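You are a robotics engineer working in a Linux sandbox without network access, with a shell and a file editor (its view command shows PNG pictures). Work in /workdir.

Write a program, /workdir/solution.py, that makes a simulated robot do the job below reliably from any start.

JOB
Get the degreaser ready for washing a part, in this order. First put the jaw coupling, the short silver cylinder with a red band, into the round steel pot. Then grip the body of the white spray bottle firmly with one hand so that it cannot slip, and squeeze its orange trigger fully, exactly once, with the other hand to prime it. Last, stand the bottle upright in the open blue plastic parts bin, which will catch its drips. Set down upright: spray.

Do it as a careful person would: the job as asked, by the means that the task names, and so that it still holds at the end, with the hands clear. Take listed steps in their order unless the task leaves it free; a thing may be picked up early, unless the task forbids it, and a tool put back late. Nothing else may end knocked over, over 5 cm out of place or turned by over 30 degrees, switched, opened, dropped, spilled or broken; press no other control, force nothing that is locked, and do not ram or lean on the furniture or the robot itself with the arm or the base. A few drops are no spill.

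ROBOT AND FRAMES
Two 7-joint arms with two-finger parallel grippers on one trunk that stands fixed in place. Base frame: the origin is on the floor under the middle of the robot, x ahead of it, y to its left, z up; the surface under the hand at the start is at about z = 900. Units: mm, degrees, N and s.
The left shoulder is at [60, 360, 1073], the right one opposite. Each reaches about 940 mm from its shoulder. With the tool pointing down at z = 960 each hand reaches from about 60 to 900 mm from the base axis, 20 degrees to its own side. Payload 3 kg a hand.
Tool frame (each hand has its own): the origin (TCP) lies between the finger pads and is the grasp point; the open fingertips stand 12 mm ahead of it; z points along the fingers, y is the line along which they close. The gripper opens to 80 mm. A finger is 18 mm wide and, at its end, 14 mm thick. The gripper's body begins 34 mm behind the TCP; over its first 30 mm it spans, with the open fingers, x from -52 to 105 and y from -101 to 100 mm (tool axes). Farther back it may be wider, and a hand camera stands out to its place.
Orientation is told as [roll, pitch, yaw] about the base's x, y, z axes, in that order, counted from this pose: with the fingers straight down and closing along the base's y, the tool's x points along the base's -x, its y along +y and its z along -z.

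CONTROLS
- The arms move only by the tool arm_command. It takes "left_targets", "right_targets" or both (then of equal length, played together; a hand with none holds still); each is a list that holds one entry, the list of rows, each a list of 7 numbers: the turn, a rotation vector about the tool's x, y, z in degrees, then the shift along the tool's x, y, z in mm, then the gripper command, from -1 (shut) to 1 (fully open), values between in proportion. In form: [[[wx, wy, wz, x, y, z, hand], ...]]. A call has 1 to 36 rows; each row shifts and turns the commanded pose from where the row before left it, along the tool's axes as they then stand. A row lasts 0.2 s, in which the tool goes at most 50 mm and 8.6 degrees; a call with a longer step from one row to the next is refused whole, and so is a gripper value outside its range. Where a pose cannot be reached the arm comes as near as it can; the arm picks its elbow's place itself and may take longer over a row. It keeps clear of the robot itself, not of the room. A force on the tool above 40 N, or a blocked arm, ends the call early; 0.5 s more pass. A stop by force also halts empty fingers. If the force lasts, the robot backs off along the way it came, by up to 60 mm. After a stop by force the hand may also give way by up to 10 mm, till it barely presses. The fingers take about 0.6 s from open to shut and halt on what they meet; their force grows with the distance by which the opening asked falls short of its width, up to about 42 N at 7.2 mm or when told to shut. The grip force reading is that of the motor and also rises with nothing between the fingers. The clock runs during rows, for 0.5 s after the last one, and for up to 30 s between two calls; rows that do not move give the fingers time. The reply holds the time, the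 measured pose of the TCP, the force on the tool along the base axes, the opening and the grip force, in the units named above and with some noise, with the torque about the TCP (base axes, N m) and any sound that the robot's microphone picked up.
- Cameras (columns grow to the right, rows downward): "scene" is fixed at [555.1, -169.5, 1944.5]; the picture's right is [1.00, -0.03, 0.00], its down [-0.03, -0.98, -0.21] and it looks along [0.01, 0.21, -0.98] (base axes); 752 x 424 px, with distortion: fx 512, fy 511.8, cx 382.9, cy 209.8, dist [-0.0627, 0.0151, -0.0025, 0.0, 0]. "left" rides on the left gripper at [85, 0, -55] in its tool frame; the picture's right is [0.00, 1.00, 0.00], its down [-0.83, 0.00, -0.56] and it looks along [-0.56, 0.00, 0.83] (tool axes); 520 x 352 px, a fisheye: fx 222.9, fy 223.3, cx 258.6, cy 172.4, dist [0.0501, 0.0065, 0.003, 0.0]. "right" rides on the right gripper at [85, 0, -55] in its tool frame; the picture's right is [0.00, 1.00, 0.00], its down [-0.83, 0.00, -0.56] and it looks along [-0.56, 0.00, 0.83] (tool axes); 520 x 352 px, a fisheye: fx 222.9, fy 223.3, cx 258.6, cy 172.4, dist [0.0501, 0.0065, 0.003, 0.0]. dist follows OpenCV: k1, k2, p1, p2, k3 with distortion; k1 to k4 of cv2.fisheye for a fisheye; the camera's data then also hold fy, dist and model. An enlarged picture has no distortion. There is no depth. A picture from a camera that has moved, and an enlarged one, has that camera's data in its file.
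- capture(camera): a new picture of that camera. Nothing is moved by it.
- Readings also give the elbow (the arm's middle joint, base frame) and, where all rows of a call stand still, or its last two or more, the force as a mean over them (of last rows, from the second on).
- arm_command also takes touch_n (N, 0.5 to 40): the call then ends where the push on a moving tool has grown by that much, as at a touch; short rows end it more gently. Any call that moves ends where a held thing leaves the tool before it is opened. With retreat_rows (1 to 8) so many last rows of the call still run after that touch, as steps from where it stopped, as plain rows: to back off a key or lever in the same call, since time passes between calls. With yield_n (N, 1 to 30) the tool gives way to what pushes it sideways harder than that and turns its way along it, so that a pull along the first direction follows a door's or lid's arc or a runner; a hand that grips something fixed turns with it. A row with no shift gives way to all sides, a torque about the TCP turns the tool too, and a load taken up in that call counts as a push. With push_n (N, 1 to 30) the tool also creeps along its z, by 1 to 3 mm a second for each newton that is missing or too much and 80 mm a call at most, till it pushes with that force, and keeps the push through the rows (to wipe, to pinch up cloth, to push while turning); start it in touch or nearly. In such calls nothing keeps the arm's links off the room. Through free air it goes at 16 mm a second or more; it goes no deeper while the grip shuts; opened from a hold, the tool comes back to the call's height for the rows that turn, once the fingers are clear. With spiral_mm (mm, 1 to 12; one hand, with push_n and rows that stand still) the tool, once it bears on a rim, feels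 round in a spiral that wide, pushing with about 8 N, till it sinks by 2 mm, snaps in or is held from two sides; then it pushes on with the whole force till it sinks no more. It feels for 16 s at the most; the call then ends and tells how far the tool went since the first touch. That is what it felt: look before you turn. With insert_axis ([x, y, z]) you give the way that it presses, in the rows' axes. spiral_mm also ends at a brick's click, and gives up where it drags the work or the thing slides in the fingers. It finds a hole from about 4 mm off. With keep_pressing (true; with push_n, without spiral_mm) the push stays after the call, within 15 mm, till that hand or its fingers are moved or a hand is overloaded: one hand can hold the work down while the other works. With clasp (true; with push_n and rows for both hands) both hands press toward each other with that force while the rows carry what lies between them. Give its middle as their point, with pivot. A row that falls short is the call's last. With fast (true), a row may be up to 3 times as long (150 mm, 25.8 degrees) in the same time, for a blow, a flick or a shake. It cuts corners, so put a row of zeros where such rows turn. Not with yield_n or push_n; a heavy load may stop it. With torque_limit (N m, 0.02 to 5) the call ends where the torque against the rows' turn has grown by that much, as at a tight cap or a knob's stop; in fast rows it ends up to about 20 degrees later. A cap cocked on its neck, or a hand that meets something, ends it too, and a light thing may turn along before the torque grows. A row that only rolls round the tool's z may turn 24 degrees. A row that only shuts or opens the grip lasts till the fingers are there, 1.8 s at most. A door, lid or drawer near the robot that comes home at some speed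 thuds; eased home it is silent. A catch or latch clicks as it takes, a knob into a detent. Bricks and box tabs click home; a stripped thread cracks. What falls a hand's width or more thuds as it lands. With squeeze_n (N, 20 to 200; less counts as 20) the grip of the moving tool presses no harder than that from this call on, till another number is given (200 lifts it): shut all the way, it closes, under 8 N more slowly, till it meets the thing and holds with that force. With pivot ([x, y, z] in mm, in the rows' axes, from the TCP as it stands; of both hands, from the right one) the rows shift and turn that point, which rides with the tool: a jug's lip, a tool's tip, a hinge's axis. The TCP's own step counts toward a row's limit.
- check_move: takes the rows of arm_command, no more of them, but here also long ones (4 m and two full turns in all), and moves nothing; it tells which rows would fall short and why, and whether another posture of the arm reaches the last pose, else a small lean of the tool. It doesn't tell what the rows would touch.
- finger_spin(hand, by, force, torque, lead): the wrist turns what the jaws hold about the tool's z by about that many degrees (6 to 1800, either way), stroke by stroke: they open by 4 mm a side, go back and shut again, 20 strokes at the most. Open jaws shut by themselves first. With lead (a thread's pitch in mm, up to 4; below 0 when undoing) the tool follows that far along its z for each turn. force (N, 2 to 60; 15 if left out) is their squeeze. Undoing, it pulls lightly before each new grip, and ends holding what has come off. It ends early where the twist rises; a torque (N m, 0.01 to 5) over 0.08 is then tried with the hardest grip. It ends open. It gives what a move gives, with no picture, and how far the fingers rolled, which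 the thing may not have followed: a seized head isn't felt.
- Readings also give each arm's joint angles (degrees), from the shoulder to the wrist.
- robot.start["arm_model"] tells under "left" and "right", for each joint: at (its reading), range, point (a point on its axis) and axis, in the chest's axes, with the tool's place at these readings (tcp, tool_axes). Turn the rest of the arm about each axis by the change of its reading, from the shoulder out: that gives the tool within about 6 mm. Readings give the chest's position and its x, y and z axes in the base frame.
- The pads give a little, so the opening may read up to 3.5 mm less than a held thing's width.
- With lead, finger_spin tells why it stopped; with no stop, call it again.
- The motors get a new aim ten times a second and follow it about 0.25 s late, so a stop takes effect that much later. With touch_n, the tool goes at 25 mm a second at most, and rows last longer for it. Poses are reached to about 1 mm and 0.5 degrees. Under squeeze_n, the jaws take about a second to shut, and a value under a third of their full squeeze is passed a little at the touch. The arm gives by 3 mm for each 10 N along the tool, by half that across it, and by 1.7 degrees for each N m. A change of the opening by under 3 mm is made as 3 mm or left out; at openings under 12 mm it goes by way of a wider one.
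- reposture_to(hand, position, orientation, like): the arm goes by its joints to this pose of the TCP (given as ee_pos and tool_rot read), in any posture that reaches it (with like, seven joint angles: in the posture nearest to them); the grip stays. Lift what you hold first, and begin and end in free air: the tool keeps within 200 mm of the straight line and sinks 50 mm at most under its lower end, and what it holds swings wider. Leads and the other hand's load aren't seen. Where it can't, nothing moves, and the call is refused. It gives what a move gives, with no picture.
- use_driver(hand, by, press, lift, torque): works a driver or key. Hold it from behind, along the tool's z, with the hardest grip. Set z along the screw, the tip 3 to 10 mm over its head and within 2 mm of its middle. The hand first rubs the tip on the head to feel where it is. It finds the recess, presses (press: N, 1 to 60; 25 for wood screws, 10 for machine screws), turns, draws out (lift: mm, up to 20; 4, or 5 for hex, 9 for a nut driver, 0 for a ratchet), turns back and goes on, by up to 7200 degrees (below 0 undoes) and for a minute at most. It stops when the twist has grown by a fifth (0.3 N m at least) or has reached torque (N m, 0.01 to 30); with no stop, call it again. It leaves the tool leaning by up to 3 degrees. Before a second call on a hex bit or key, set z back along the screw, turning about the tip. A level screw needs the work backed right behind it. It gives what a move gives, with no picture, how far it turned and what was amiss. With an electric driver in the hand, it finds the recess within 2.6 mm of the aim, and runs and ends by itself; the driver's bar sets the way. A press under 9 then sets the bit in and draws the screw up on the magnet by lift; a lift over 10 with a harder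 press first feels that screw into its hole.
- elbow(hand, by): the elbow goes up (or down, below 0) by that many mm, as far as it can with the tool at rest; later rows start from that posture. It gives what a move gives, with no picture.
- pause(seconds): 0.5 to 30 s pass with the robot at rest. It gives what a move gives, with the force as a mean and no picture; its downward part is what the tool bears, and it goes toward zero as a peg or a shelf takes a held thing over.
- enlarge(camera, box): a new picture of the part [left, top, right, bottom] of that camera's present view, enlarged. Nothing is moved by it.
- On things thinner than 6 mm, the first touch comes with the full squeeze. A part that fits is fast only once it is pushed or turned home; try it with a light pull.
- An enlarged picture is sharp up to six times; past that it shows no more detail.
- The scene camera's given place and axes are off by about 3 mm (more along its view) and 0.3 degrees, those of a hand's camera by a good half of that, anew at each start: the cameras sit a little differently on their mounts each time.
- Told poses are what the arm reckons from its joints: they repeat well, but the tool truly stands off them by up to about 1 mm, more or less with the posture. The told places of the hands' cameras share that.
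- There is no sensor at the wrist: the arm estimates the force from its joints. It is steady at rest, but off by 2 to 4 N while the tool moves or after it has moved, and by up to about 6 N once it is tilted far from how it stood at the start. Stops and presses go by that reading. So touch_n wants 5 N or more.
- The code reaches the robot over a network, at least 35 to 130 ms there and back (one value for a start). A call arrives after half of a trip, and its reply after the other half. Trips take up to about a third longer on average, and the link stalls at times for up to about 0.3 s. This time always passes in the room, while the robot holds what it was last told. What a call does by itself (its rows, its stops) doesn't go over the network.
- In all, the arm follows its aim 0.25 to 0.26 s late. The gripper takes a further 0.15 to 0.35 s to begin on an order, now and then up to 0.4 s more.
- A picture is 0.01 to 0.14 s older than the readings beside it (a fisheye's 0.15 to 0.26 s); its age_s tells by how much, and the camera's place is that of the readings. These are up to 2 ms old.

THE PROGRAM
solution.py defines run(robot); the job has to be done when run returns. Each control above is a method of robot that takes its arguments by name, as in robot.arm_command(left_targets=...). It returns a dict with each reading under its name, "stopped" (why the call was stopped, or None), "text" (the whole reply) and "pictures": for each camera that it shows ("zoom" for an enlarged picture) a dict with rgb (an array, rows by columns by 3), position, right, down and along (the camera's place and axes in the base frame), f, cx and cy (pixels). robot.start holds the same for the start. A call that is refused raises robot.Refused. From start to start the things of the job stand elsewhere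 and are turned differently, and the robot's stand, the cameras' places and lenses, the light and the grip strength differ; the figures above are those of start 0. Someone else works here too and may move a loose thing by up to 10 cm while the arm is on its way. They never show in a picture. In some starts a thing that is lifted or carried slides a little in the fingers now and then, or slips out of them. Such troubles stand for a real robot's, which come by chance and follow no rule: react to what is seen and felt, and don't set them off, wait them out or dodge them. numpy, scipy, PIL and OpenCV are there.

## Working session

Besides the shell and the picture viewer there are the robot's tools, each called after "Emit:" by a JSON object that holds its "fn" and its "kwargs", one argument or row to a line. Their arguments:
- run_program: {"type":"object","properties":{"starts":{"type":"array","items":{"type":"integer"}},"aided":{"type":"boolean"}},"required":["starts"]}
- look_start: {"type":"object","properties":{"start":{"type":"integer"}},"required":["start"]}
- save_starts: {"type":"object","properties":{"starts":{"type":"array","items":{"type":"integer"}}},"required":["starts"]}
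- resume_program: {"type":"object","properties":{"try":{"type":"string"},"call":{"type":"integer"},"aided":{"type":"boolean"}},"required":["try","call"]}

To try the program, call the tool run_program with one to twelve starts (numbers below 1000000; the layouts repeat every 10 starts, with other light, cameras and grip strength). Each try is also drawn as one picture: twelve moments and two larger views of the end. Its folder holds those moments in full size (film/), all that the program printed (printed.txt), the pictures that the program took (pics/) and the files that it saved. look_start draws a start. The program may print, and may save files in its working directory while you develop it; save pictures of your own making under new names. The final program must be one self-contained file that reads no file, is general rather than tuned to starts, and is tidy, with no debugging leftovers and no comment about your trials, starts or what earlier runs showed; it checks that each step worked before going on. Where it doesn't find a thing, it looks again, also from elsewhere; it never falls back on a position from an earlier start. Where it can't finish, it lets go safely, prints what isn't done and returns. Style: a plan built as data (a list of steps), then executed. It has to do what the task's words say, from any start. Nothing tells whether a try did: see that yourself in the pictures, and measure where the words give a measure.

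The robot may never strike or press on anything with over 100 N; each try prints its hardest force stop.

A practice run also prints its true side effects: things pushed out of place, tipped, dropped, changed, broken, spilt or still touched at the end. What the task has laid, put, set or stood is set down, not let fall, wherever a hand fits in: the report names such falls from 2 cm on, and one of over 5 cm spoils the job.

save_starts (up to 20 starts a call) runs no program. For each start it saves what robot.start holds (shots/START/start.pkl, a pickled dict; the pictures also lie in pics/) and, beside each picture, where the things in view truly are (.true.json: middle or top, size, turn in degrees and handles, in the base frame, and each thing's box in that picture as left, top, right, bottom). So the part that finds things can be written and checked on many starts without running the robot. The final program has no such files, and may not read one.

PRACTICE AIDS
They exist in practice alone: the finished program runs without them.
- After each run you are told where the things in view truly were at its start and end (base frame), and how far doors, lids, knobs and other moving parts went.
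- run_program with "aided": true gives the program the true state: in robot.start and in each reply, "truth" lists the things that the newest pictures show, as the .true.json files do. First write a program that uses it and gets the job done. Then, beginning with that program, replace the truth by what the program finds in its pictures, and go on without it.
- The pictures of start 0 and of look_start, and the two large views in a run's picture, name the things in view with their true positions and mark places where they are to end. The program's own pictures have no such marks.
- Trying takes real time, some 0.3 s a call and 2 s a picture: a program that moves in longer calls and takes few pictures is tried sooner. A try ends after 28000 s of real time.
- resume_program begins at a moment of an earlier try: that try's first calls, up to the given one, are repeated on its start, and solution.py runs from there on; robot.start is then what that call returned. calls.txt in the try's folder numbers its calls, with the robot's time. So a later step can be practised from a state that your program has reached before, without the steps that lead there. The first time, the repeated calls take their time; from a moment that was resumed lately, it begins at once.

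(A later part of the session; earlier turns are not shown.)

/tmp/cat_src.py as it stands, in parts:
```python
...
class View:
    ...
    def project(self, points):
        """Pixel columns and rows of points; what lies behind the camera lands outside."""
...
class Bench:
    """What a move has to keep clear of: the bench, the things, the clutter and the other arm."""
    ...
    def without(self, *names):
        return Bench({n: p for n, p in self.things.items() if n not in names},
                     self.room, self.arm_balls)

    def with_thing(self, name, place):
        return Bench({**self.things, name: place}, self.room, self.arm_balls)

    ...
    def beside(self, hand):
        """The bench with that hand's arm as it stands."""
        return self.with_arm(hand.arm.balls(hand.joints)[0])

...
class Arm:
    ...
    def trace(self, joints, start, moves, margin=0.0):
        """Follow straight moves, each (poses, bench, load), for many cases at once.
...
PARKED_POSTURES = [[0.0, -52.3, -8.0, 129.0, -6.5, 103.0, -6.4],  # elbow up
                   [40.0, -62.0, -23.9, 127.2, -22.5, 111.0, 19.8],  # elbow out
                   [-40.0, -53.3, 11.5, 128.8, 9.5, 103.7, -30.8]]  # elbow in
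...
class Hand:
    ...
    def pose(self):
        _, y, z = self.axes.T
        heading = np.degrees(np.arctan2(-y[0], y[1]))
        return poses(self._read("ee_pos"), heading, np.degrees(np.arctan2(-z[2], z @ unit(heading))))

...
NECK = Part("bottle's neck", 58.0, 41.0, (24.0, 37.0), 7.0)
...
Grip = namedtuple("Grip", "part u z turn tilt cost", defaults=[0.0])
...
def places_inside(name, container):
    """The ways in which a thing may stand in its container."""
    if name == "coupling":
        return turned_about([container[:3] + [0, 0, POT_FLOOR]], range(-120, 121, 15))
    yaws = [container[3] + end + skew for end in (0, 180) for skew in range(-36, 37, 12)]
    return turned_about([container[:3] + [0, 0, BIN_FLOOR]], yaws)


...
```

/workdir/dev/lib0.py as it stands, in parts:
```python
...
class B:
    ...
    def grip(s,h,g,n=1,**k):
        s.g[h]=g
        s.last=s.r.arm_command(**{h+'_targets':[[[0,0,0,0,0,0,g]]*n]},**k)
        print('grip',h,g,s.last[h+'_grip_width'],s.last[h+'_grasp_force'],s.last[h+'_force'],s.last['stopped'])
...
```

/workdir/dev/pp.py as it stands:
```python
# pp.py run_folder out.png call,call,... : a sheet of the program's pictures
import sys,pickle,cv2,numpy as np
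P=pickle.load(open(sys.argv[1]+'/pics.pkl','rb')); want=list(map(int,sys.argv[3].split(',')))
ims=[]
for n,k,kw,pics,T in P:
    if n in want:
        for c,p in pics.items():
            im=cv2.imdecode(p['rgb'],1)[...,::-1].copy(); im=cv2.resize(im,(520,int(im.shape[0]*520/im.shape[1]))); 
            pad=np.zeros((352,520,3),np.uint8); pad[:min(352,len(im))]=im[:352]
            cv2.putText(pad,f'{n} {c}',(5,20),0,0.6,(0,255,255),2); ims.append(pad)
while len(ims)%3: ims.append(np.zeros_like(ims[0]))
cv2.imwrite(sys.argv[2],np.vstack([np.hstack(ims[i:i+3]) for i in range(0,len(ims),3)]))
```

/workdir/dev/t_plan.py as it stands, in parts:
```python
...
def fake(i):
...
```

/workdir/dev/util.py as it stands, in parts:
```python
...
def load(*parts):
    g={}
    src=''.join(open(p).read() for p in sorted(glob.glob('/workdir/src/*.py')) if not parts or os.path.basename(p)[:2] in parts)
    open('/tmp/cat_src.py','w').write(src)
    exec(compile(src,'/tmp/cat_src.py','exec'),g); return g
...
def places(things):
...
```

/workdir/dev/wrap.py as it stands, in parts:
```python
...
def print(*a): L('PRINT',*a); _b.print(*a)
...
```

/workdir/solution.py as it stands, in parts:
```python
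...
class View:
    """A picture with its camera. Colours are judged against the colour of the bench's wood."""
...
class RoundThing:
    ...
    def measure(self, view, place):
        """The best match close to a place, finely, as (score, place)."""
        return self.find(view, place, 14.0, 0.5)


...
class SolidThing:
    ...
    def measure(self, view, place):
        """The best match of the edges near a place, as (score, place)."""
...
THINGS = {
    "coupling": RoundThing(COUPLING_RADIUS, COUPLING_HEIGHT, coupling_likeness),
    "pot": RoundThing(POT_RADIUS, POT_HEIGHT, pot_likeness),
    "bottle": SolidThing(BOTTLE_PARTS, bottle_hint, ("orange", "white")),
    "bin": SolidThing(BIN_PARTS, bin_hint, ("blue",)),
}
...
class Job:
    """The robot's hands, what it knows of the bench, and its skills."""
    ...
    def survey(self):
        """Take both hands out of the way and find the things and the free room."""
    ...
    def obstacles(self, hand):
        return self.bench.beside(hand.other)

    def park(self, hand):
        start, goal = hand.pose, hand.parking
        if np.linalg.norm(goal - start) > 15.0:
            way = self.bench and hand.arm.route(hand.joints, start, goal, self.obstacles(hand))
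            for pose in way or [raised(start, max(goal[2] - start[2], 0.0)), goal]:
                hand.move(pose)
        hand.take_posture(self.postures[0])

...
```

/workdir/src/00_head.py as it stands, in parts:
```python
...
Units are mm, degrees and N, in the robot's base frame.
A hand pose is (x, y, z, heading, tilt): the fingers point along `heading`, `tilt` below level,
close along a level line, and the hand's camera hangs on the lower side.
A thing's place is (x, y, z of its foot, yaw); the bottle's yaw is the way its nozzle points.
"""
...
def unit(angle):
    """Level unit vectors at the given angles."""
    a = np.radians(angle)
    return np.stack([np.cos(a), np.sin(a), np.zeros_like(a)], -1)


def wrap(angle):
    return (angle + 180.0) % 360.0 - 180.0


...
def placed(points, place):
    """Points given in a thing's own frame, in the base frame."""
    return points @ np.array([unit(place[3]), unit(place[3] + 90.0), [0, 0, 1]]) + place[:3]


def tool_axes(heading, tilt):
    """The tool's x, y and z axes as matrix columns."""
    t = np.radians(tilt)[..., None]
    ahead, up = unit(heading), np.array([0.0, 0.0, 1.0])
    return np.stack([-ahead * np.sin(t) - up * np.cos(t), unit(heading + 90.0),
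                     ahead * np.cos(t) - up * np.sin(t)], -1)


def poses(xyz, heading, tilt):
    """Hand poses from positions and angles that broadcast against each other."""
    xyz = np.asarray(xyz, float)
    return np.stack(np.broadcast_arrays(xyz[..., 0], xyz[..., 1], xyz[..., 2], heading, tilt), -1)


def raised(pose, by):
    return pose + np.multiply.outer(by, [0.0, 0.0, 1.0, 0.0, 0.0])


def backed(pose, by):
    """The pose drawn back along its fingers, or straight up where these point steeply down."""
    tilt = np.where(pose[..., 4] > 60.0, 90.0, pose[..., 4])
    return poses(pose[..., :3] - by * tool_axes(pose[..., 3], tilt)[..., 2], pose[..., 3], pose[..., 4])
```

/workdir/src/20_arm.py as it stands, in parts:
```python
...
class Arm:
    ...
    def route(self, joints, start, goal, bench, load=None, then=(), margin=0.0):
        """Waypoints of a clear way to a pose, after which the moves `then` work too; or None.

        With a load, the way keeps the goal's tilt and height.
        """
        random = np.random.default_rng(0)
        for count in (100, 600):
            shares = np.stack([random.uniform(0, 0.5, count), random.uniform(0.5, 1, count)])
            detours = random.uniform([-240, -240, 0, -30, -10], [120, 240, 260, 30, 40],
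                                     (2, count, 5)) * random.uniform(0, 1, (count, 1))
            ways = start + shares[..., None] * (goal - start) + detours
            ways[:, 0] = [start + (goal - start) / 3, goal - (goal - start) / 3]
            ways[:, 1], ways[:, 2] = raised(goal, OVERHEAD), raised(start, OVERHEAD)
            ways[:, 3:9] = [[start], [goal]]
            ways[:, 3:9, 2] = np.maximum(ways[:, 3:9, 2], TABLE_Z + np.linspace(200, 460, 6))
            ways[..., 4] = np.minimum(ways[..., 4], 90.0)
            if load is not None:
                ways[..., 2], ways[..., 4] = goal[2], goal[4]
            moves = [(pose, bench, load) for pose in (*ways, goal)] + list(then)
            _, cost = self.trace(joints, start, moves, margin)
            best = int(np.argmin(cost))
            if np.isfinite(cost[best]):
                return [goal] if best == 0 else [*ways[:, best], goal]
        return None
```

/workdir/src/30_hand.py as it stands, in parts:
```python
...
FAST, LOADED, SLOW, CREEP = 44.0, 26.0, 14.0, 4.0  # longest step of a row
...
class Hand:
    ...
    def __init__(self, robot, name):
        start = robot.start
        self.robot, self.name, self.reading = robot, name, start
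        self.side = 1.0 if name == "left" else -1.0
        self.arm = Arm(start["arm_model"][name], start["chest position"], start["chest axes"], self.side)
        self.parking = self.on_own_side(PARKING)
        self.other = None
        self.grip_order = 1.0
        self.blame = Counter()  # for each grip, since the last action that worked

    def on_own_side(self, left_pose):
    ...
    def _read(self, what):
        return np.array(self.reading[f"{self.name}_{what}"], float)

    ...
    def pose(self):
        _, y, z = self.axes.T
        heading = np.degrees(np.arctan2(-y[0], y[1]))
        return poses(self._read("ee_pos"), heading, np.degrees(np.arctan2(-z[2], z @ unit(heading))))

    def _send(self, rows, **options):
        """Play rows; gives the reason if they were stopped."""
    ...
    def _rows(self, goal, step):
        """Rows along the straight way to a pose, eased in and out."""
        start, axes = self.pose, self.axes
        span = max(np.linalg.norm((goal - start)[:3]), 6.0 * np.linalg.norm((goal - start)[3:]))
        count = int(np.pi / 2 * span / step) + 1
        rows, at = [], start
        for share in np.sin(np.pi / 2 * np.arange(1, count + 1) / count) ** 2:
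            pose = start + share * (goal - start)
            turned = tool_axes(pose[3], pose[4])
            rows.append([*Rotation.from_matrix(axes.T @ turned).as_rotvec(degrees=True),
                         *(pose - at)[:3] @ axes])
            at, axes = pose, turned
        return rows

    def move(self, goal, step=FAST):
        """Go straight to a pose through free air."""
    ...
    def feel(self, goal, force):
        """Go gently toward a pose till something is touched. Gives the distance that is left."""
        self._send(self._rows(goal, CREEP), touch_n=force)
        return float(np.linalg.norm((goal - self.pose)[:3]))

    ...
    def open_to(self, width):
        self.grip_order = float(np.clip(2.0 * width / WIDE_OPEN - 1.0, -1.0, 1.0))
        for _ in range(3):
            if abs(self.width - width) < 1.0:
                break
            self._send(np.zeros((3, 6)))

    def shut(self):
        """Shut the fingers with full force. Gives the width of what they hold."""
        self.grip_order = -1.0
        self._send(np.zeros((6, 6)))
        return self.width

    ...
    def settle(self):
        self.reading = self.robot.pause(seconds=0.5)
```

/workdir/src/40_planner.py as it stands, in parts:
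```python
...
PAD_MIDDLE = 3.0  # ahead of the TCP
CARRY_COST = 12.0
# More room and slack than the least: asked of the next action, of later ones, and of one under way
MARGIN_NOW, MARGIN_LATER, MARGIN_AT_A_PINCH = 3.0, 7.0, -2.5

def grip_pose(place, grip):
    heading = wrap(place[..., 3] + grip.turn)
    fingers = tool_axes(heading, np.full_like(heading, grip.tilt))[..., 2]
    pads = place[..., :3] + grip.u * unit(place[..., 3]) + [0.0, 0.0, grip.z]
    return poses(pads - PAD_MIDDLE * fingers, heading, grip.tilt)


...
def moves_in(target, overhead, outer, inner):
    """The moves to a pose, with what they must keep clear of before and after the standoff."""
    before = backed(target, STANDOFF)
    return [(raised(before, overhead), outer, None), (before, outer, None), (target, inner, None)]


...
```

```bash
cd /workdir && ls dev shots | head -80; cat dev/util.py dev/t_plan.py dev/replay.py; python -c "import mujoco" 2>&1 | tail -1; python - <<'E'
import pickle,numpy as np
s=pickle.load(open('/workdir/shots/0/start.pkl','rb'))
print(np.array(s['arm_model']['left']['range']).round().tolist())
E
```

```text
dev:
col.py
e1.py
e2.py
e3.py
e4.py
e5.py
grips.py
kin0.py
lib0.py
pp.py
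quiet.py
rect.py
replay.py
show.py
slips.py
t_arms.py
t_balls.py
t_close.py
t_coarse.py
t_cover.py
t_map.py
t_plan.py
t_pot.py
tracks.py
util.py
wrap.py

shots:
0
1
10
11
12
13
14
15
16
17
18
19
2
3
4
5
6
7
8
9
import json,pickle,glob,os,sys,time
import numpy as np, cv2
def load(*parts):
    g={}
    src=''.join(open(p).read() for p in sorted(glob.glob('/workdir/src/*.py')) if not parts or os.path.basename(p)[:2] in parts)
    open('/tmp/cat_src.py','w').write(src)
    exec(compile(src,'/tmp/cat_src.py','exec'),g); return g
NAMES={'jaw coupling':'coupling','oil pot':'pot','degreaser spray':'bottle','blue parts bin':'bin'}
def places(things):
    out={}
    for t in things:
        n=NAMES.get(t['name'])
        if not n: continue
        c=t.get('centre',t.get('top')); z=t['foot_top_z'][0] if 'foot_top_z' in t else 900.
        p=np.array([c[0],c[1],z,t['yaw']],float)
        if n=='bottle':
            p[3]=(p[3]+360)%360-180; p[:2]-=3.0*np.array([np.cos(np.radians(p[3])),np.sin(np.radians(p[3]))])
        if n=='bin': p[3]=(p[3]-90+180)%360-180
        out[n]=p
    return out
def shot(i):
    d=pickle.load(open(f'/workdir/shots/{i}/start.pkl','rb')); T=[]
    for c in ['scene','left','right']: T+=json.load(open(f'/workdir/shots/{i}/pics/000_{c}.true.json'))['things']
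    return d,places(T)
import sys; sys.path.insert(0,'dev')
from util import *
g=load(); globals().update(g)
class R: pass
def fake(i):
    d,T=shot(i); r=R(); r.start=d; job=Job(r)
    job.bench=Bench.mapped(T,[View(p) for p in d['pictures'].values()])
    # the start pictures are partly hidden by the arms: use true clutter instead
    th=[]
    for c in ['scene','left','right']: th+=json.load(open(f'/workdir/shots/{i}/pics/000_{c}.true.json'))['things']
    grid=plane_grid(BENCH_X,BENCH_Y,TABLE_Z,5.0); cl=np.zeros(grid.shape[:2],np.uint8)
    for t in th:
        if t['name'] not in NAMES and 'trigger' not in t['name'] and 'centre' in t: cl[apart(grid,t['centre'])<42]=1
    cl[grid[...,1]>390]=1
    job.bench.room=5*cv2.distanceTransform(1-cl,cv2.DIST_L2,5)
    for h in job.hands:
        empty=Bench({},job.bench.room*0+999)
        j,c=h.arm.trace(h.joints,h.pose,[(raised(h.pose,max(1290-h.pose[2],0)),empty,None),(h.parking,empty,None)])
        h.reading=dict(d); h.reading[h.name+'_joint angles']=np.degrees(j[0]); h.reading[h.name+'_ee_pos']=h.parking[:3]
    return job
def G(g): return f'{g.hand.name} {g.grip.part.name.split()[-1]} turn {g.grip.turn} tilt {g.grip.tilt} over {g.overhead:.0f}'
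def say(a):
    if type(a).__name__=='Carry': return f'carry {a.thing} {G(a.grasp)} {np.round(a.source)} -> {np.round(a.target)} {a.container}'
    return f'prime {G(a.hold)} | {G(a.squeeze)}'
if __name__=='__main__':
  for i in map(int,sys.argv[1:]):
    job=fake(i); print('== start',i,{k:np.round(v).tolist() for k,v in job.bench.things.items()})
    steps=list(PLAN)
    for n in range(8):
        while steps and steps[0].is_done(job): steps.pop(0)
        if not steps: break
        t=time.time()
        try: a=steps[0].next_action(job)
        except Setback as e: print('  ',e); break
        if a is None: print('   NO PLAN'); break
        print('  ',say(a),round(time.time()-t,1),'s')
        if type(a).__name__=='Carry':
            job.bench.things[a.thing]=a.target
            if a.container=='pot': job.potted=True; del job.bench.things['coupling']
        else: job.primed=True
import sys,re,ast; sys.path.insert(0,'dev')
from util import *
g=load(); globals().update(g)
class R: pass
def surveys(folder):
    """[(call, things, joints)] from the log"""
    out=[]; things={}
    for l in open(folder+'/log.txt'):
        m=re.match(r'\[\s*(\d+)\s+\d+\] survey (\w+) (\[.*?\])',l)
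        if m: things[m[2]]=np.array(ast.literal_eval(m[3]))
        m=re.match(r'\[\s*(\d+)\s+\d+\]\s+cpu \S+ joints (.*)',l)
        if m: out.append((int(m[1]),things,np.radians(ast.literal_eval(m[2])))); things={}
    return out
def pics(folder):
    P=pickle.load(open(folder+'/pics.pkl','rb'))
    for p in P:
        for pic in p[3].values(): pic['rgb']=cv2.imdecode(pic['rgb'],1)
    return P
def survey_views(P,call):
    k=max(i for i,p in enumerate(P) if p[0]<=call and 'scene' in p[3])
    return {c:View(pic) for p in P[k:k+3] for c,pic in p[3].items()},P[k][4]
def state(folder,k,P=None):
    s=int(folder.split('start')[1]); d,_=shot(s if s<20 else s%10); r=R(); r.start=d; job=Job(r)
    call,things,joints=surveys(folder)[k]; P=P or pics(folder)
    views,T=survey_views(P,call)
    job.bench=Bench.mapped(things,list(views.values())); job.potted='coupling' not in things
    for h,j in zip(job.hands,joints):
        j,_=h.arm.trace(j,h.parking+[1,0,0,0,0],[(h.parking,Bench({},job.bench.room*0+999),None)])
        h.reading=dict(d); h.reading[h.name+'_joint angles']=np.degrees(j[0]); h.reading[h.name+'_ee_pos']=h.parking[:3]
    return job,views,T
def G(g): return f'{g.hand.name} {g.grip.part.name.split()[-1]} turn {g.grip.turn} tilt {g.grip.tilt} over {g.overhead:.0f}'
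def say(a):
    if a is None: return 'None'
    if type(a).__name__=='Carry': return f'carry {a.thing} {G(a.grasp)} {np.round(a.source)} -> {np.round(a.target)} {a.container}'
    return f'prime {G(a.hold)} | {G(a.squeeze)}'
[[-164.0, 164.0], [-99.0, 99.0], [-164.0, 164.0], [6.0, 174.0], [-164.0, 164.0], [-33.0, 179.0], [-209.0, 119.0]]
```

```bash
cd /workdir && python dev/pp.py runs/016_start37 /tmp/a.png 186,192,198,209,211,212,213,83,81
```

```text
(no output)
```

View /tmp/a.png

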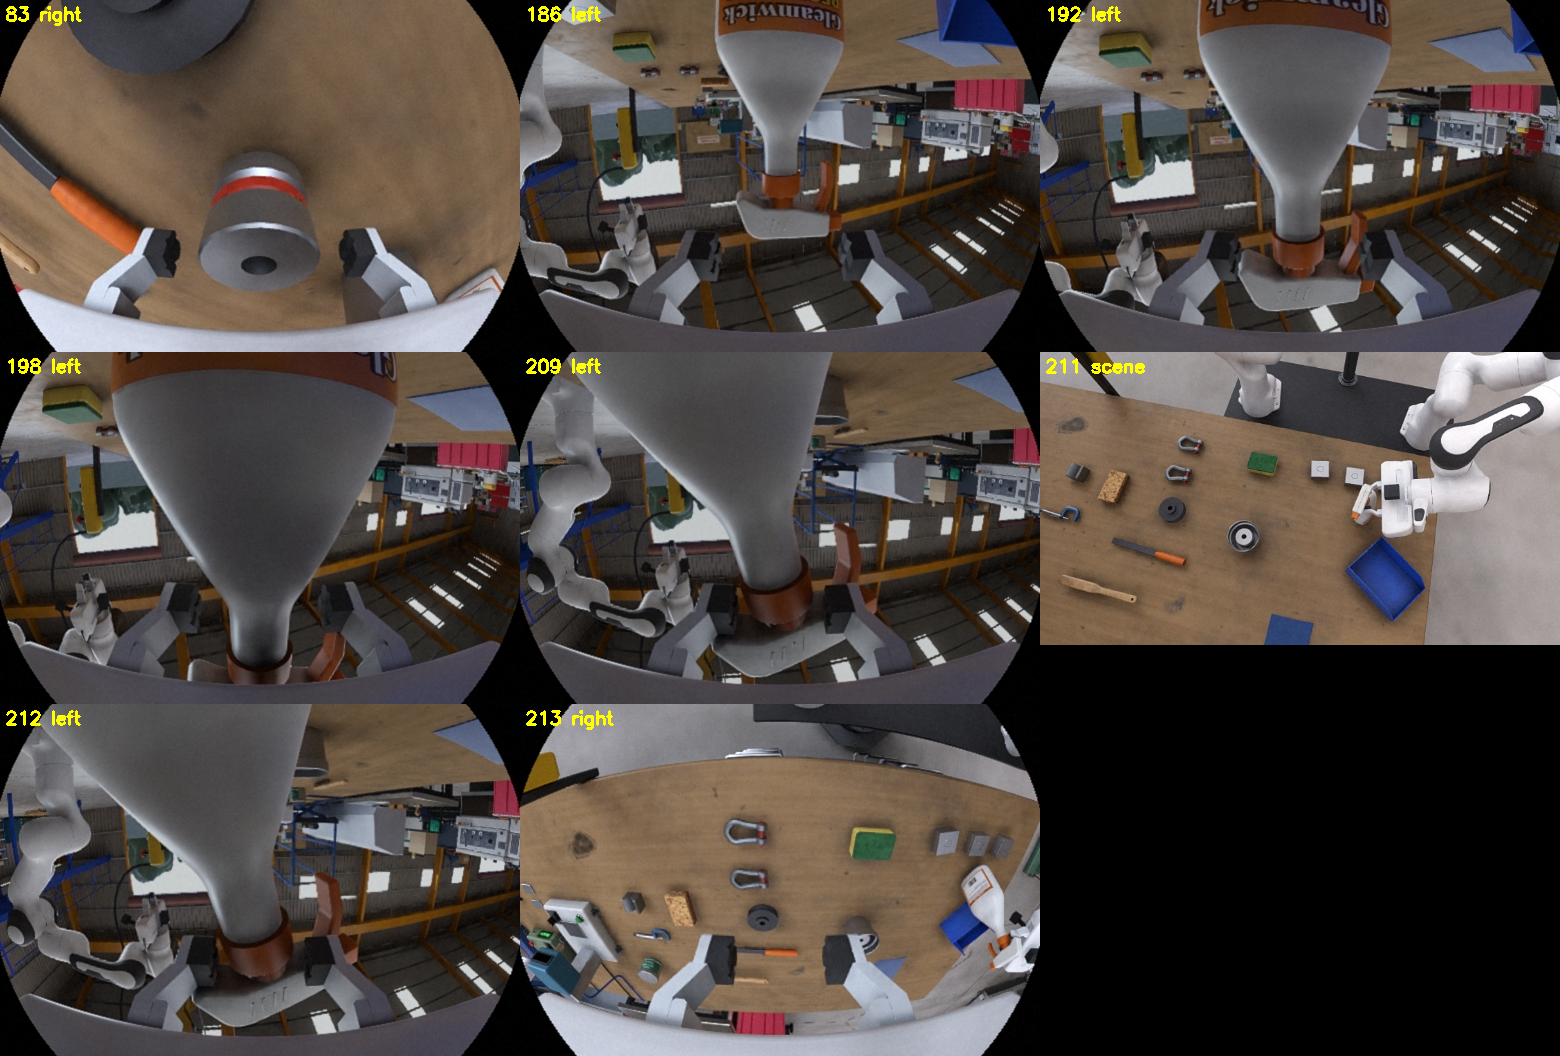

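```bash
cd /workdir && cp -r src src_v1 && cat > dev/t_level.py <<'E'
import sys; sys.path.insert(0,'dev')
from t_plan import *
def hd(a): return wrap(a-45)+45
def gp(place,grip):
    heading=hd(place[...,3]+grip.turn)
    fingers=tool_axes(heading,np.full_like(heading,grip.tilt))[...,2]
    pads=place[...,:3]+grip.u*unit(place[...,3])+[0,0,grip.z]
    return poses(pads-3*fingers,heading,grip.tilt)
def bk(pose,by): return poses(pose[...,:3]-by*tool_axes(pose[...,3],pose[...,4])[...,2],pose[...,3],pose[...,4])
def ok(hand,j0,grip,places,bench,lift):
    t=gp(places,grip); res=np.full(len(places),np.inf)
    outer=bench.with_thing('bottle',places[:,None])
    for over in (150,0):
        b=bk(t,110); mv=[(raised(b,over),outer,None),(b,outer,None),(t,bench,None),(raised(t,lift),bench,None)]
        j,c=hand.arm.trace(j0,hand.parking,mv,3.0); res=np.minimum(res,c)
    return res
turns=[s*t for s in(-1,1) for t in (90,75,60,48)]
for i in range(10):
    job=fake(i); T=job.bench.things; bench=job.bench.without('bottle','coupling')
    print('== layout',i,np.round(T['bottle']).tolist(),np.round(T['bin']).tolist())
    goals=places_inside('bottle',T['bin'])
    for h in job.hands:
      b=bench.beside(h.other)
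      for pn,post in enumerate(PARKED_POSTURES):
        j0=np.radians(post)
        j0,_=h.arm.trace(j0,h.parking+[1,0,0,0,0],[(h.parking,Bench({},job.bench.room*0+999),None)])
        out=[]
        for flip in (0,1):
            for turn in turns+([0,20,-20] if flip else []):
                gr=Grip(NECK,0,197,turn+180*flip,180*flip)
                s=ok(h,j0,gr,T['bottle'][None],b,32)[0]; gl=ok(h,j0,gr,goals,b,116).min()
                if np.isfinite(s): out.append(f"{'F' if flip else 'N'}{turn}{'*' if np.isfinite(gl) else ''}({s:.0f})")
        print('  ',h.name[0],pn,' '.join(out))
E
python dev/t_level.py
```

```text
== layout 0 [755.0, 116.0, 900.0, -179.0] [635.0, 256.0, 900.0, 172.0]
   l 0 N75(10) F90*(4) F75*(4)
   l 1 F90*(5) F75*(4)
   l 2 N75(8) F90*(5) F75*(4)
   r 0 N-90(5) F-90*(4)
   r 1 F-90*(4)
   r 2 N-90(4) F-90*(4)
== layout 1 [793.0, -220.0, 900.0, -1.0] [626.0, 244.0, 900.0, 36.0]
   l 0 
   l 1 F-60*(7)
   l 2 F-60*(8)
   r 0 N90(4) N75(4) N60(5) N48(8) F-60*(4) F-48*(4) F90*(3) F75*(3) F60*(3) F48*(3) F0*(10) F-20*(4)
   r 1 F-60*(5) F-48*(4) F90*(4) F75*(3) F60*(3) F48*(3) F-20*(4)
   r 2 N90(4) N75(4) N60(4) N48(4) F-60*(5) F-48*(4) F90*(3) F75*(3) F60*(3) F48*(4) F-20*(4)
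== layout 2 [818.0, -143.0, 900.0, 81.0] [702.0, 117.0, 900.0, -110.0]
   l 0 N-90(17) N-75(8)
   l 1 
   l 2 
   r 0 N-90(12) F-90*(4) F0*(3) F-20*(3)
   r 1 F-90*(4) F0*(4) F-20*(3)
   r 2 N-48(6) F-90*(5) F0*(4) F-20*(4)
== layout 3 [802.0, 96.0, 900.0, 172.0] [908.0, 296.0, 900.0, -88.0]
   l 0 F90*(6)
   l 1 F90*(6)
   l 2 F90*(6)
   r 0 N-90(5) F-90(4)
   r 1 F-90(4)
   r 2 N-90(4) F-90(4)
== layout 4 [793.0, -145.0, 900.0, 105.0] [849.0, 167.0, 900.0, -13.0]
   l 0 
   l 1 
   l 2 
   r 0 N-60(10) N-48(6) F-60(4) F-48(3) F-20(3)
   r 1 F-60(4) F-48(3) F-20(4)
   r 2 N-60(4) N-48(4) F-60(4) F-48(4) F-20(3)
== layout 5 [755.0, -119.0, 900.0, 2.0] [812.0, 240.0, 900.0, 110.0]
   l 0 N-90(6) F-90*(4) F-75*(4) F-60*(4) F-48*(9)
   l 1 F-90*(4) F-75*(4) F-60*(4) F-48*(9)
   l 2 N-90(5) F-90*(4) F-75*(4) F-60*(5)
   r 0 N90(4) N75(4) N60(5) N48(10) F-60(4) F-48(4) F90(3) F75(3) F60(3) F48(3) F0(6) F-20(4)
   r 1 N48(8) F-60(4) F-48(4) F90(4) F75(3) F60(3) F48(3) F0(6) F-20(4)
   r 2 N90(4) N75(4) N60(4) N48(4) F-60(4) F-48(4) F90(3) F75(3) F60(3) F48(4) F0(7) F-20(4)
== layout 6 [718.0, 122.0, 900.0, 3.0] [502.0, 312.0, 900.0, 102.0]
   l 0 N-90(4) N-75(4) N-60(10) F-90*(3) F-75*(3) F-60*(3) F-48*(5) F60*(5) F48*(4)
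   l 1 F-90*(3) F-75*(3) F-60*(3) F-48*(5) F60*(6) F48*(4)
   l 2 N-90(4) N-75(4) N-60(6) F-90*(3) F-75*(3) F-60*(4) F-48*(5) F60*(6) F48*(4)
   r 0 F90*(4) F75*(4) F60*(4) F48*(7) F0*(4) F20*(9) F-20*(4)
   r 1 F90*(4) F75*(4) F60*(4) F48*(7) F0*(4) F20*(9) F-20*(4)
   r 2 N90(4) N75(4) N60(5) N48(8) F90*(4) F75*(4) F60*(4) F0*(5) F-20*(5)
== layout 7 [572.0, -210.0, 900.0, -59.0] [718.0, 249.0, 900.0, 54.0]
   l 0 N75(17) F-60*(4) F-48*(4) F-20*(4)
   l 1 F-60*(4) F-48*(4) F-20*(4)
   l 2 N-60(5) N-48(4) F-60*(4) F-48*(4) F-20*(4)
   r 0 F48*(6) F0*(4) F20*(4) F-20*(4)
   r 1 F48*(7) F0*(4) F20*(4) F-20*(4)
   r 2 F48*(6) F0*(4) F20*(4) F-20*(4)
== layout 8 [754.0, 92.0, 900.0, 34.0] [874.0, 326.0, 900.0, 158.0]
   l 0 F-90*(3) F-75*(5) F20*(4)
   l 1 F-90*(3) F-75*(5) F20*(4)
   l 2 F-90*(4) F-75*(5) F20*(4)
   r 0 N-60(8) N-48(9) F-60(4) F-48(4) F60(4) F48(4) F20(4) F-20(5)
   r 1 F-60(4) F-48(4) F60(4) F48(4) F20(5) F-20(5)
   r 2 N60(4) N48(4) F-60(4) F-48(4) F60(4) F48(4) F20(4) F-20(8)
== layout 9 [703.0, -119.0, 900.0, 10.0] [675.0, 209.0, 900.0, -105.0]
   l 0 N-90(13) F-90*(4) F-75*(4) F-60*(8)
   l 1 F-90*(4) F-75*(4) F-60*(8)
   l 2 N-90(5) N-75(5) N-60(8) F-90*(4) F-75*(4)
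   r 0 N-60(6) N-48(7) N90(4) N75(4) N60(5) N48(9) F-75*(5) F-60*(4) F-48*(3) F90*(3) F75*(3) F60*(3) F48*(3) F-20*(4)
   r 1 F-75*(5) F-60*(4) F-48*(3) F90*(3) F75*(3) F60*(3) F48*(3) F-20*(4)
   r 2 N90(4) N75(3) N60(4) N48(4) F-75*(5) F-60*(4) F-48*(4) F90*(3) F75*(3) F60*(3) F48*(3) F-20*(4)
```

```bash
cd /workdir && python - <<'E'
import re
def sub(f,a,b,n=1):
    s=open('src/'+f).read(); assert s.count(a)>=1,(f,a); open('src/'+f,'w').write(s.replace(a,b) if n==0 else s.replace(a,b,n))
sub('00_head.py','''A hand pose is (x, y, z, heading, tilt): the fingers point along `heading`, `tilt` below level,
close along a level line, and the hand's camera hangs on the lower side.
''','''A hand pose is (x, y, z, heading, tilt): the fingers point along `heading`, `tilt` below level, and
close along a level line. Past a tilt of 90 they point backward, with the hand's camera on top.
''')
sub('00_head.py','''def wrap(angle):
    return (angle + 180.0) % 360.0 - 180.0
''','''def wrap(angle, near=0.0):
    """The same angle, within half a turn of `near`."""
    return (angle - near + 180.0) % 360.0 - 180.0 + near
''')
sub('00_head.py','tilt = np.where(pose[..., 4] > 60.0, 90.0, pose[..., 4])','tilt = np.where(abs(pose[..., 4] - 90.0) < 30.0, 90.0, pose[..., 4])')
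sub('30_hand.py','''        heading = np.degrees(np.arctan2(-y[0], y[1]))
        return poses(self._read("ee_pos"), heading, np.degrees(np.arctan2(-z[2], z @ unit(heading))))
''','''        heading = wrap(np.degrees(np.arctan2(-y[0], y[1])), self.rough_heading)
        tilt = wrap(np.degrees(np.arctan2(-z[2], z @ unit(heading))), 90.0)
        return poses(self._read("ee_pos"), heading, tilt)
''')
sub('30_hand.py','''        self.grip_order = 1.0
        self.blame''','''        self.grip_order = 1.0
        self.rough_heading = 0.0  # tells which way round the wrist is wound
        self.blame''')
sub('30_hand.py','''        start, axes = self.pose, self.axes
''','''        start, axes = self.pose, self.axes
        self.rough_heading = (start[3] + goal[3]) / 2
''')
sub('20_arm.py','''            ways[..., 4] = np.minimum(ways[..., 4], 90.0)
''','''            ways[..., 4] = ways[..., 4].clip(min(start[4], goal[4]), max(start[4], goal[4]))
''')
sub('20_arm.py','random.uniform([-240, -240, 0, -30, -10], [120, 240, 260, 30, 40],','random.uniform([-240, -240, 0, -30, -40], [120, 240, 260, 30, 40],')
sub('40_planner.py','''def grip_pose(place, grip):
    heading = wrap(place[..., 3] + grip.turn)
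''','''def grip_pose(place, grip, near=MIDDLE_HEADING):
    heading = wrap(place[..., 3] + grip.turn, near)
''')
sub('40_planner.py','CARRY_COST = 12.0\n','MIDDLE_HEADING = 45.0  # of those that a wrist can turn to\nCARRY_COST = 12.0\n')
E
cat > /tmp/exp.py <<'E'

def _bottle(r):
    for t in r.get('truth') or []:
        if t['name']=='degreaser spray':
            p=np.array([*t['centre'][:2],900.,wrap(t['yaw'])]); p[:2]-=3*unit(p[3])[:2]
            return p,t['centre'][2],t.get('tilt',0)
def run(robot):
    import pickle
    job=Job(robot); job.survey(); h=job.hands[1]; P=[]
    r=robot.capture(camera='scene'); place=_bottle(r)[0]; print(place,job.bench.things['bottle'])
    for turn in (-15,60,88):
        job.park(h)
        place=_bottle(robot.capture(camera='scene'))[0]; job.bench.things['bottle']=place.copy()
        g=Grip(NECK,0,190,turn+180,183); t=grip_pose(place,g); ob=job.obstacles(h)
        mv=moves_in(t,150,ob,ob.without('bottle')); print('turn',turn,t,h.arm.trace(h.joints,h.pose,mv)[1])
        if np.isinf(h.arm.trace(h.joints,h.pose,mv)[1][0]): continue
        h.open_to(58); h.move(mv[0][0]); t0=raised(t,-5)
        for so in (110,75,45,20):
            h.move(backed(t0,so),LOADED); h.settle(); rr=robot.capture(camera='right'); P.append((turn,so,rr['pictures']['right'],place))
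            s,p=THINGS['bottle'].measure(View(rr['pictures']['right']),place+[3,-3,0,3]); print('  so',so,round(s,2),np.round(p-place,1))
        print('  feel',h.feel(t0,8),h.reading['right_force']); h.settle(); rr=robot.capture(camera='right'); P.append((turn,0,rr['pictures']['right'],place)); print('  ',_bottle(rr))
        s,p=THINGS['bottle'].measure(View(rr['pictures']['right']),place+[3,-3,0,3]); print('  so',0,round(s,2),np.round(p-place,1))
        for z in ((184,190,195,198,201,204,208) if turn!=60 else (190,198,201)):
            h.open_to(41); h.move(raised(t,z-190),CREEP); w=h.shut(); print('  z',z,round(h.pose[2]-900,1),'w',w,h.reading['right_force'],_bottle(robot.capture(camera='scene')))
        h.open_to(41); h.move(raised(t,8),CREEP); w=h.shut(); h.move(raised(h.pose,15),SLOW); print('  lifted',w,_bottle(robot.capture(camera='scene')),h.pose[2])
        rr=robot.capture(camera='right'); P.append((turn,-1,rr['pictures']['right'],place))
        for d in (-1,0.5,3.6):
            h.grip_order=2*(w+d)/80-1; h._send(np.zeros((5,6))); print('   loose',d,h.width,h.squeeze,_bottle(robot.capture(camera='scene')))
        h.feel(raised(t,-2),10); h.open_to(41); h.move(t0,CREEP); h.move(backed(t0,110),SLOW)
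    pickle.dump(P,open('P.pkl','wb'))
E
cat src/*.py /tmp/exp.py > solution.py
```

```text
(no output)
```

Emit:
{"fn": "run_program", "kwargs": {
  "starts": [9],
  "aided": true
}}

```text
start 9: the program ran to its end; ended at 15 s after 14 calls; force stops 0; side effects: none; picture: runs/017_start9/film.png
truly, at the start (base frame, mm): jaw coupling middle [770.0, -253.0, 928.0], turned -48.0 degrees; oil pot middle [469.0, 163.0, 940.0], turned 77.0 degrees; degreaser spray middle [706.0, -118.0, 1035.0], turned -170.0 degrees; degreaser spray trigger middle [743.0, -111.0, 1125.0], turned to -0.0 degrees (shut 0.0, open 20.0); blue parts bin top [675.0, 209.0, 904.0], turned -15.0 degrees; belt pulley middle [600.0, -253.0, 915.0], turned -93.0 degrees; blue parts bin middle [675.0, 209.0, 945.0], turned -15.0 degrees; sponge middle [370.0, -270.0, 916.0]; housing blank middle [350.0, 170.0, 915.0], turned -93.0 degrees; hand file middle [750.0, -550.0, 911.0], turned -93.0 degrees; housing blank middle [350.0, -70.0, 915.0], turned -79.0 degrees; housing blank middle [350.0, 50.0, 915.0], turned -86.0 degrees
truly, at the end (base frame, mm): jaw coupling middle [770.0, -253.0, 928.0], turned -48.0 degrees; oil pot middle [469.0, 163.0, 940.0], turned 77.0 degrees; degreaser spray middle [706.0, -118.0, 1035.0], turned -170.0 degrees; degreaser spray trigger middle [743.0, -111.0, 1125.0], turned to -0.0 degrees (shut 0.0, open 20.0); blue parts bin top [675.0, 209.0, 904.0], turned -15.0 degrees; bow shackle middle [350.0, -556.0, 910.0], turned -93.0 degrees; sponge middle [370.0, -270.0, 916.0]; bow shackle middle [470.0, -556.0, 910.0], turned -86.0 degrees
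truly, parts that move: degreaser spray trigger turns from 0 (shut) to 20 (open) degrees: -0 at the start, -0 to -0 on the way, -0 at the end
[ 708.95442326 -117.47905547  900.         -170.        ] [ 704.69432102 -118.44432102  900.           10.31024713]
turn -15 [ 711.9389116  -117.74016436 1089.84299213   -5.          183.        ] [inf]
turn 60 [ 709.97907751 -114.66384105 1089.84299213   70.          183.        ] [inf]
turn 88 [ 708.53747615 -114.51232264 1089.84299213   98.          183.        ] [inf]
```

```bash
cd /workdir && sed -i "s/wrap(t\['yaw'\])\]/wrap(t['yaw']+180)]/" /tmp/exp.py && cat src/*.py /tmp/exp.py > solution.py
```

```text
(no output)
```

Emit:
{"fn": "run_program", "kwargs": {
  "starts": [9],
  "aided": true
}}

```text
start 9: the program ran to its end; ended at 299 s after 188 calls; force stops 0; side effects: degreaser is still touched; picture: runs/018_start9/film.png
truly, at the start (base frame, mm): jaw coupling middle [770.0, -253.0, 928.0], turned -48.0 degrees; oil pot middle [469.0, 163.0, 940.0], turned 77.0 degrees; degreaser spray middle [706.0, -118.0, 1035.0], turned -170.0 degrees; degreaser spray trigger middle [743.0, -111.0, 1125.0], turned to -0.0 degrees (shut 0.0, open 20.0); blue parts bin top [675.0, 209.0, 904.0], turned -15.0 degrees; belt pulley middle [600.0, -253.0, 915.0], turned -93.0 degrees; blue parts bin middle [675.0, 209.0, 945.0], turned -15.0 degrees; sponge middle [370.0, -270.0, 916.0]; housing blank middle [350.0, 170.0, 915.0], turned -93.0 degrees; hand file middle [750.0, -550.0, 911.0], turned -93.0 degrees; housing blank middle [350.0, -70.0, 915.0], turned -79.0 degrees; housing blank middle [350.0, 50.0, 915.0], turned -86.0 degrees
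truly, at the end (base frame, mm): jaw coupling middle [770.0, -253.0, 928.0], turned -48.0 degrees; oil pot middle [469.0, 163.0, 940.0], turned 77.0 degrees; degreaser spray middle [359.0, -373.0, 1031.0], turned -26.0 degrees; degreaser spray trigger middle [345.0, -320.0, 1112.0], turned to -0.0 degrees (shut 0.0, open 20.0); blue parts bin top [675.0, 209.0, 904.0], turned -15.0 degrees; sponge middle [370.0, -270.0, 916.0]; bow shackle middle [350.0, -556.0, 910.0], turned -93.0 degrees; bow shackle middle [470.0, -556.0, 910.0], turned -86.0 degrees; belt pulley middle [582.0, -296.0, 915.0], turned -65.0 degrees; housing blank middle [350.0, -70.0, 915.0], turned -79.0 degrees; housing blank middle [350.0, 50.0, 915.0], turned -86.0 degrees; hand file middle [750.0, -550.0, 911.0], turned -93.0 degrees
truly, parts that move: degreaser spray trigger turns from 0 (shut) to 20 (open) degrees: -0 at the start, -0 to 6.9 on the way, -0 at the end
4693034 ,  900.        ,    9.        ]), 1035.0, 0)
  so 0 0.45 [ 1.9 -0.8  0.   1.7]
  z 190 190.4 w 30.1 [4.0, -2.7, 1.2] (array([ 703.03693498, -118.4693034 ,  900.        ,    9.        ]), 1035.0, 0)
  z 198 197.2 w 29.1 [3.8, -0.4, 0.1] (array([ 703.03693498, -118.4693034 ,  900.        ,    9.        ]), 1035.0, 0)
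  z 201 201.0 w 32.5 [4.4, -0.6, -1.9] (array([ 703.03693498, -118.4693034 ,  900.        ,    9.        ]), 1035.0, 0)
  lifted 29.0 (array([ 702.03693498, -119.4693034 ,  900.        ,    9.        ]), 1050.0, 1) 1112.6
   loose -1 29.1 22.0 (array([ 702.03693498, -119.4693034 ,  900.        ,    9.        ]), 1050.0, 1)
   loose 0.5 34.3 34.7 (array([ 690.03693498, -112.4693034 ,  900.        ,    9.        ]), 1039.0, 9)
   loose 3.6 34.4 22.2 (array([ 690.03693498, -113.4693034 ,  900.        ,    9.        ]), 1039.0, 9)
turn 88 [ 295.28975234 -450.55200061 1089.84299213   50.          183.        ] [3.02499045]
  so 110 0.11 [ 5.9  0.4  0.  14.4]
  so 75 0.1 [-7.2  4.8  0.   0. ]
  so 45 0.19 [ 13.    1.8   0.  -33.9]
  so 20 0.28 [29.4 10.1  0.   6.5]
  feel 1.4184771564921346 [8.1, 2.5, 4.7]
   (array([ 318.78155156, -447.12381978,  900.        ,  158.        ]), 1037.0, 8)
  so 0 0.33 [12.8 -5.2  0.  15.8]
  z 184 186.2 w 34.8 [6.5, 1.0, 10.2] (array([ 313.1940611 , -443.04599508,  900.        ,  137.        ]), 1038.0, 6)
  z 190 187.8 w 34.3 [5.0, 2.0, 4.7] (array([ 313.08397511, -444.1580194 ,  900.        ,  134.        ]), 1038.0, 5)
  z 195 192.6 w 37.6 [4.2, 3.1, -7.9] (array([ 314.92836283, -446.29813333,  900.        ,  130.        ]), 1036.0, 2)
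  z 198 198.5 w 36.9 [3.4, 1.3, -4.3] (array([ 316.92836283, -445.29813333,  900.        ,  130.        ]), 1035.0, 1)
  z 201 199.2 w 36.9 [4.3, 0.8, -6.3] (array([ 317.00739182, -444.22943448,  900.        ,  132.        ]), 1035.0, 0)
  z 204 203.4 w 35.8 [2.4, 2.2, -8.9] (array([ 317.00739182, -445.22943448,  900.        ,  132.        ]), 1039.0, 0)
  z 208 208.9 w 34.4 [3.1, -0.1, -10.2] (array([ 317.96817709, -444.26412874,  900.        ,  131.        ]), 1044.0, 1)
  lifted 36.7 (array([ 316.92836283, -445.29813333,  900.        ,  130.        ]), 1050.0, 1) 1114.0
   loose -1 37.5 7.8 (array([ 317.96817709, -445.26412874,  900.        ,  131.        ]), 1049.0, 0)
   loose 0.5 41.2 17.1 (array([ 318.92836283, -447.29813333,  900.        ,  130.        ]), 1049.0, 0)
   loose 3.6 41.2 4.5 (array([ 318.92836283, -447.29813333,  900.        ,  130.        ]), 1048.0, 0)
```

```bash
cd /workdir && sed 's/array//g; s/  */ /g' runs/018_start9/printed.txt | cut -c1-150 | head -40; cat > dev/sheet.py <<'E'
import sys; sys.path.insert(0,'dev')
from util import *
g=load(); globals().update(g)
def sheet(items,out,cols=3):
    ims=[]
    for label,pic,draw in items:
        im=pic['rgb'][...,::-1].copy(); v=View(pic)
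        for pts in draw:
            px=v.project(pts); px=px[(px>-50).all(1)]
            if len(px)>2: cv2.polylines(im,[cv2.convexHull(px.astype(np.int32))],True,(0,255,0),1)
        s=min(520/im.shape[1],352/im.shape[0]); im=cv2.resize(im,None,fx=s,fy=s)
        pad=np.zeros((352,520,3),np.uint8); pad[:im.shape[0],:im.shape[1]]=im[:352,:520]
        cv2.putText(pad,label,(5,20),0,0.6,(0,255,255),2); ims.append(pad)
    while len(ims)%cols: ims.append(np.zeros_like(ims[0]))
    cv2.imwrite(out,np.vstack([np.hstack(ims[i:i+cols]) for i in range(0,len(ims),cols)]))
E
python - <<'E'
import sys; sys.path.insert(0,'dev')
from sheet import *
P=pickle.load(open('runs/018_start9/P.pkl','rb'))
sheet([(f'{t} {so}',pic,[placed(p,pl) for _,p in THINGS['bottle'].parts] if so>=0 else []) for t,so,pic,pl in P[:12] if so in(110,45,0)],'/tmp/a.png')
E
```

```text
[ 703.04557674 -118.52094453 900. 10. ] [ 704.22372894 -118.44406776 900. 10.02627106]
turn -15 [ 700.0610884 -118.25983564 1089.84299213 175. 183. ] [4.71880194]
 so 110 0.57 [ 0.5 -0.5 0. -0.6]
 so 75 0.53 [ 0.8 -0.8 0. -0.8]
 so 45 0.49 [-0.8 -0.8 0. -0.8]
 so 20 0.41 [ 0.6 -0.6 0. -0.3]
 feel 0.36753464518386864 [0.2, 0.5, -4.3]
 (([ 703.04557674, -118.52094453, 900. , 10. ]), 1035.0, 0)
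 so 0 0.37 [ 2. -0.8 0. -0.3]
 z 184 184.5 w 31.0 [3.7, 1.2, -3.6] (([ 703.04557674, -118.52094453, 900. , 10. ]), 1035.0, 0)
 z 190 188.5 w 29.9 [2.1, 2.6, -4.5] (([ 703.04557674, -118.52094453, 900. , 10. ]), 1035.0, 0)
 z 195 195.2 w 29.1 [3.9, 1.8, -6.6] (([ 703.04557674, -118.52094453, 900. , 10. ]), 1035.0, 0)
 z 198 197.4 w 28.8 [4.7, 1.1, -4.5] (([ 703.04557674, -118.52094453, 900. , 10. ]), 1035.0, 0)
 z 201 200.9 w 32.5 [2.8, 1.4, -6.9] (([ 703.04557674, -118.52094453, 900. , 10. ]), 1035.0, 0)
 z 204 204.2 w 32.5 [1.7, 0.9, -5.6] (([ 703.04557674, -118.52094453, 900. , 10. ]), 1035.0, 0)
 z 208 207.9 w 32.5 [2.1, -0.6, -3.9] (([ 703.04557674, -118.52094453, 900. , 10. ]), 1035.0, 0)
 lifted 28.9 (([ 704.04557674, -118.52094453, 900. , 10. ]), 1049.0, 0) 1111.3
 loose -1 29.1 23.0 (([ 703.04557674, -119.52094453, 900. , 10. ]), 1050.0, 0)
 loose 0.5 32.6 26.0 (([ 703.03693498, -118.4693034 , 900. , 9. ]), 1035.0, 0)
 loose 3.6 32.9 1.7 (([ 703.03693498, -118.4693034 , 900. , 9. ]), 1035.0, 0)
turn 60 [ 701.96330452 -121.26620636 1089.84299213 -111. 183. ] [3.56992307]
 so 110 0.6 [ 0.9 -1.2 0. 1.7]
 so 75 0.6 [ 1.2 -0.6 0. 1.5]
 so 45 0.56 [ 1.2 -1.6 0. 1.8]
 so 20 0.49 [ 1.4 -1.7 0. 2.4]
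 feel 0.2715164429566955 [3.2, -0.6, -0.7]
 (([ 703.03693498, -118.4693034 , 900. , 9. ]), 1035.0, 0)
 so 0 0.45 [ 1.9 -0.8 0. 1.7]
 z 190 190.4 w 30.1 [4.0, -2.7, 1.2] (([ 703.03693498, -118.4693034 , 900. , 9. ]), 1035.0, 0)
 z 198 197.2 w 29.1 [3.8, -0.4, 0.1] (([ 703.03693498, -118.4693034 , 900. , 9. ]), 1035.0, 0)
 z 201 201.0 w 32.5 [4.4, -0.6, -1.9] (([ 703.03693498, -118.4693034 , 900. , 9. ]), 1035.0, 0)
 lifted 29.0 (([ 702.03693498, -119.4693034 , 900. , 9. ]), 1050.0, 1) 1112.6
 loose -1 29.1 22.0 (([ 702.03693498, -119.4693034 , 900. , 9. ]), 1050.0, 1)
 loose 0.5 34.3 34.7 (([ 690.03693498, -112.4693034 , 900. , 9. ]), 1039.0, 9)
 loose 3.6 34.4 22.2 (([ 690.03693498, -113.4693034 , 900. , 9. ]), 1039.0, 9)
turn 88 [ 295.28975234 -450.55200061 1089.84299213 50. 183. ] [3.02499045]
 so 110 0.11 [ 5.9 0.4 0. 14.4]
 so 75 0.1 [-7.2 4.8 0. 0. ]
 so 45 0.19 [ 13. 1.8 0. -33.9]
 so 20 0.28 [29.4 10.1 0. 6.5]
```

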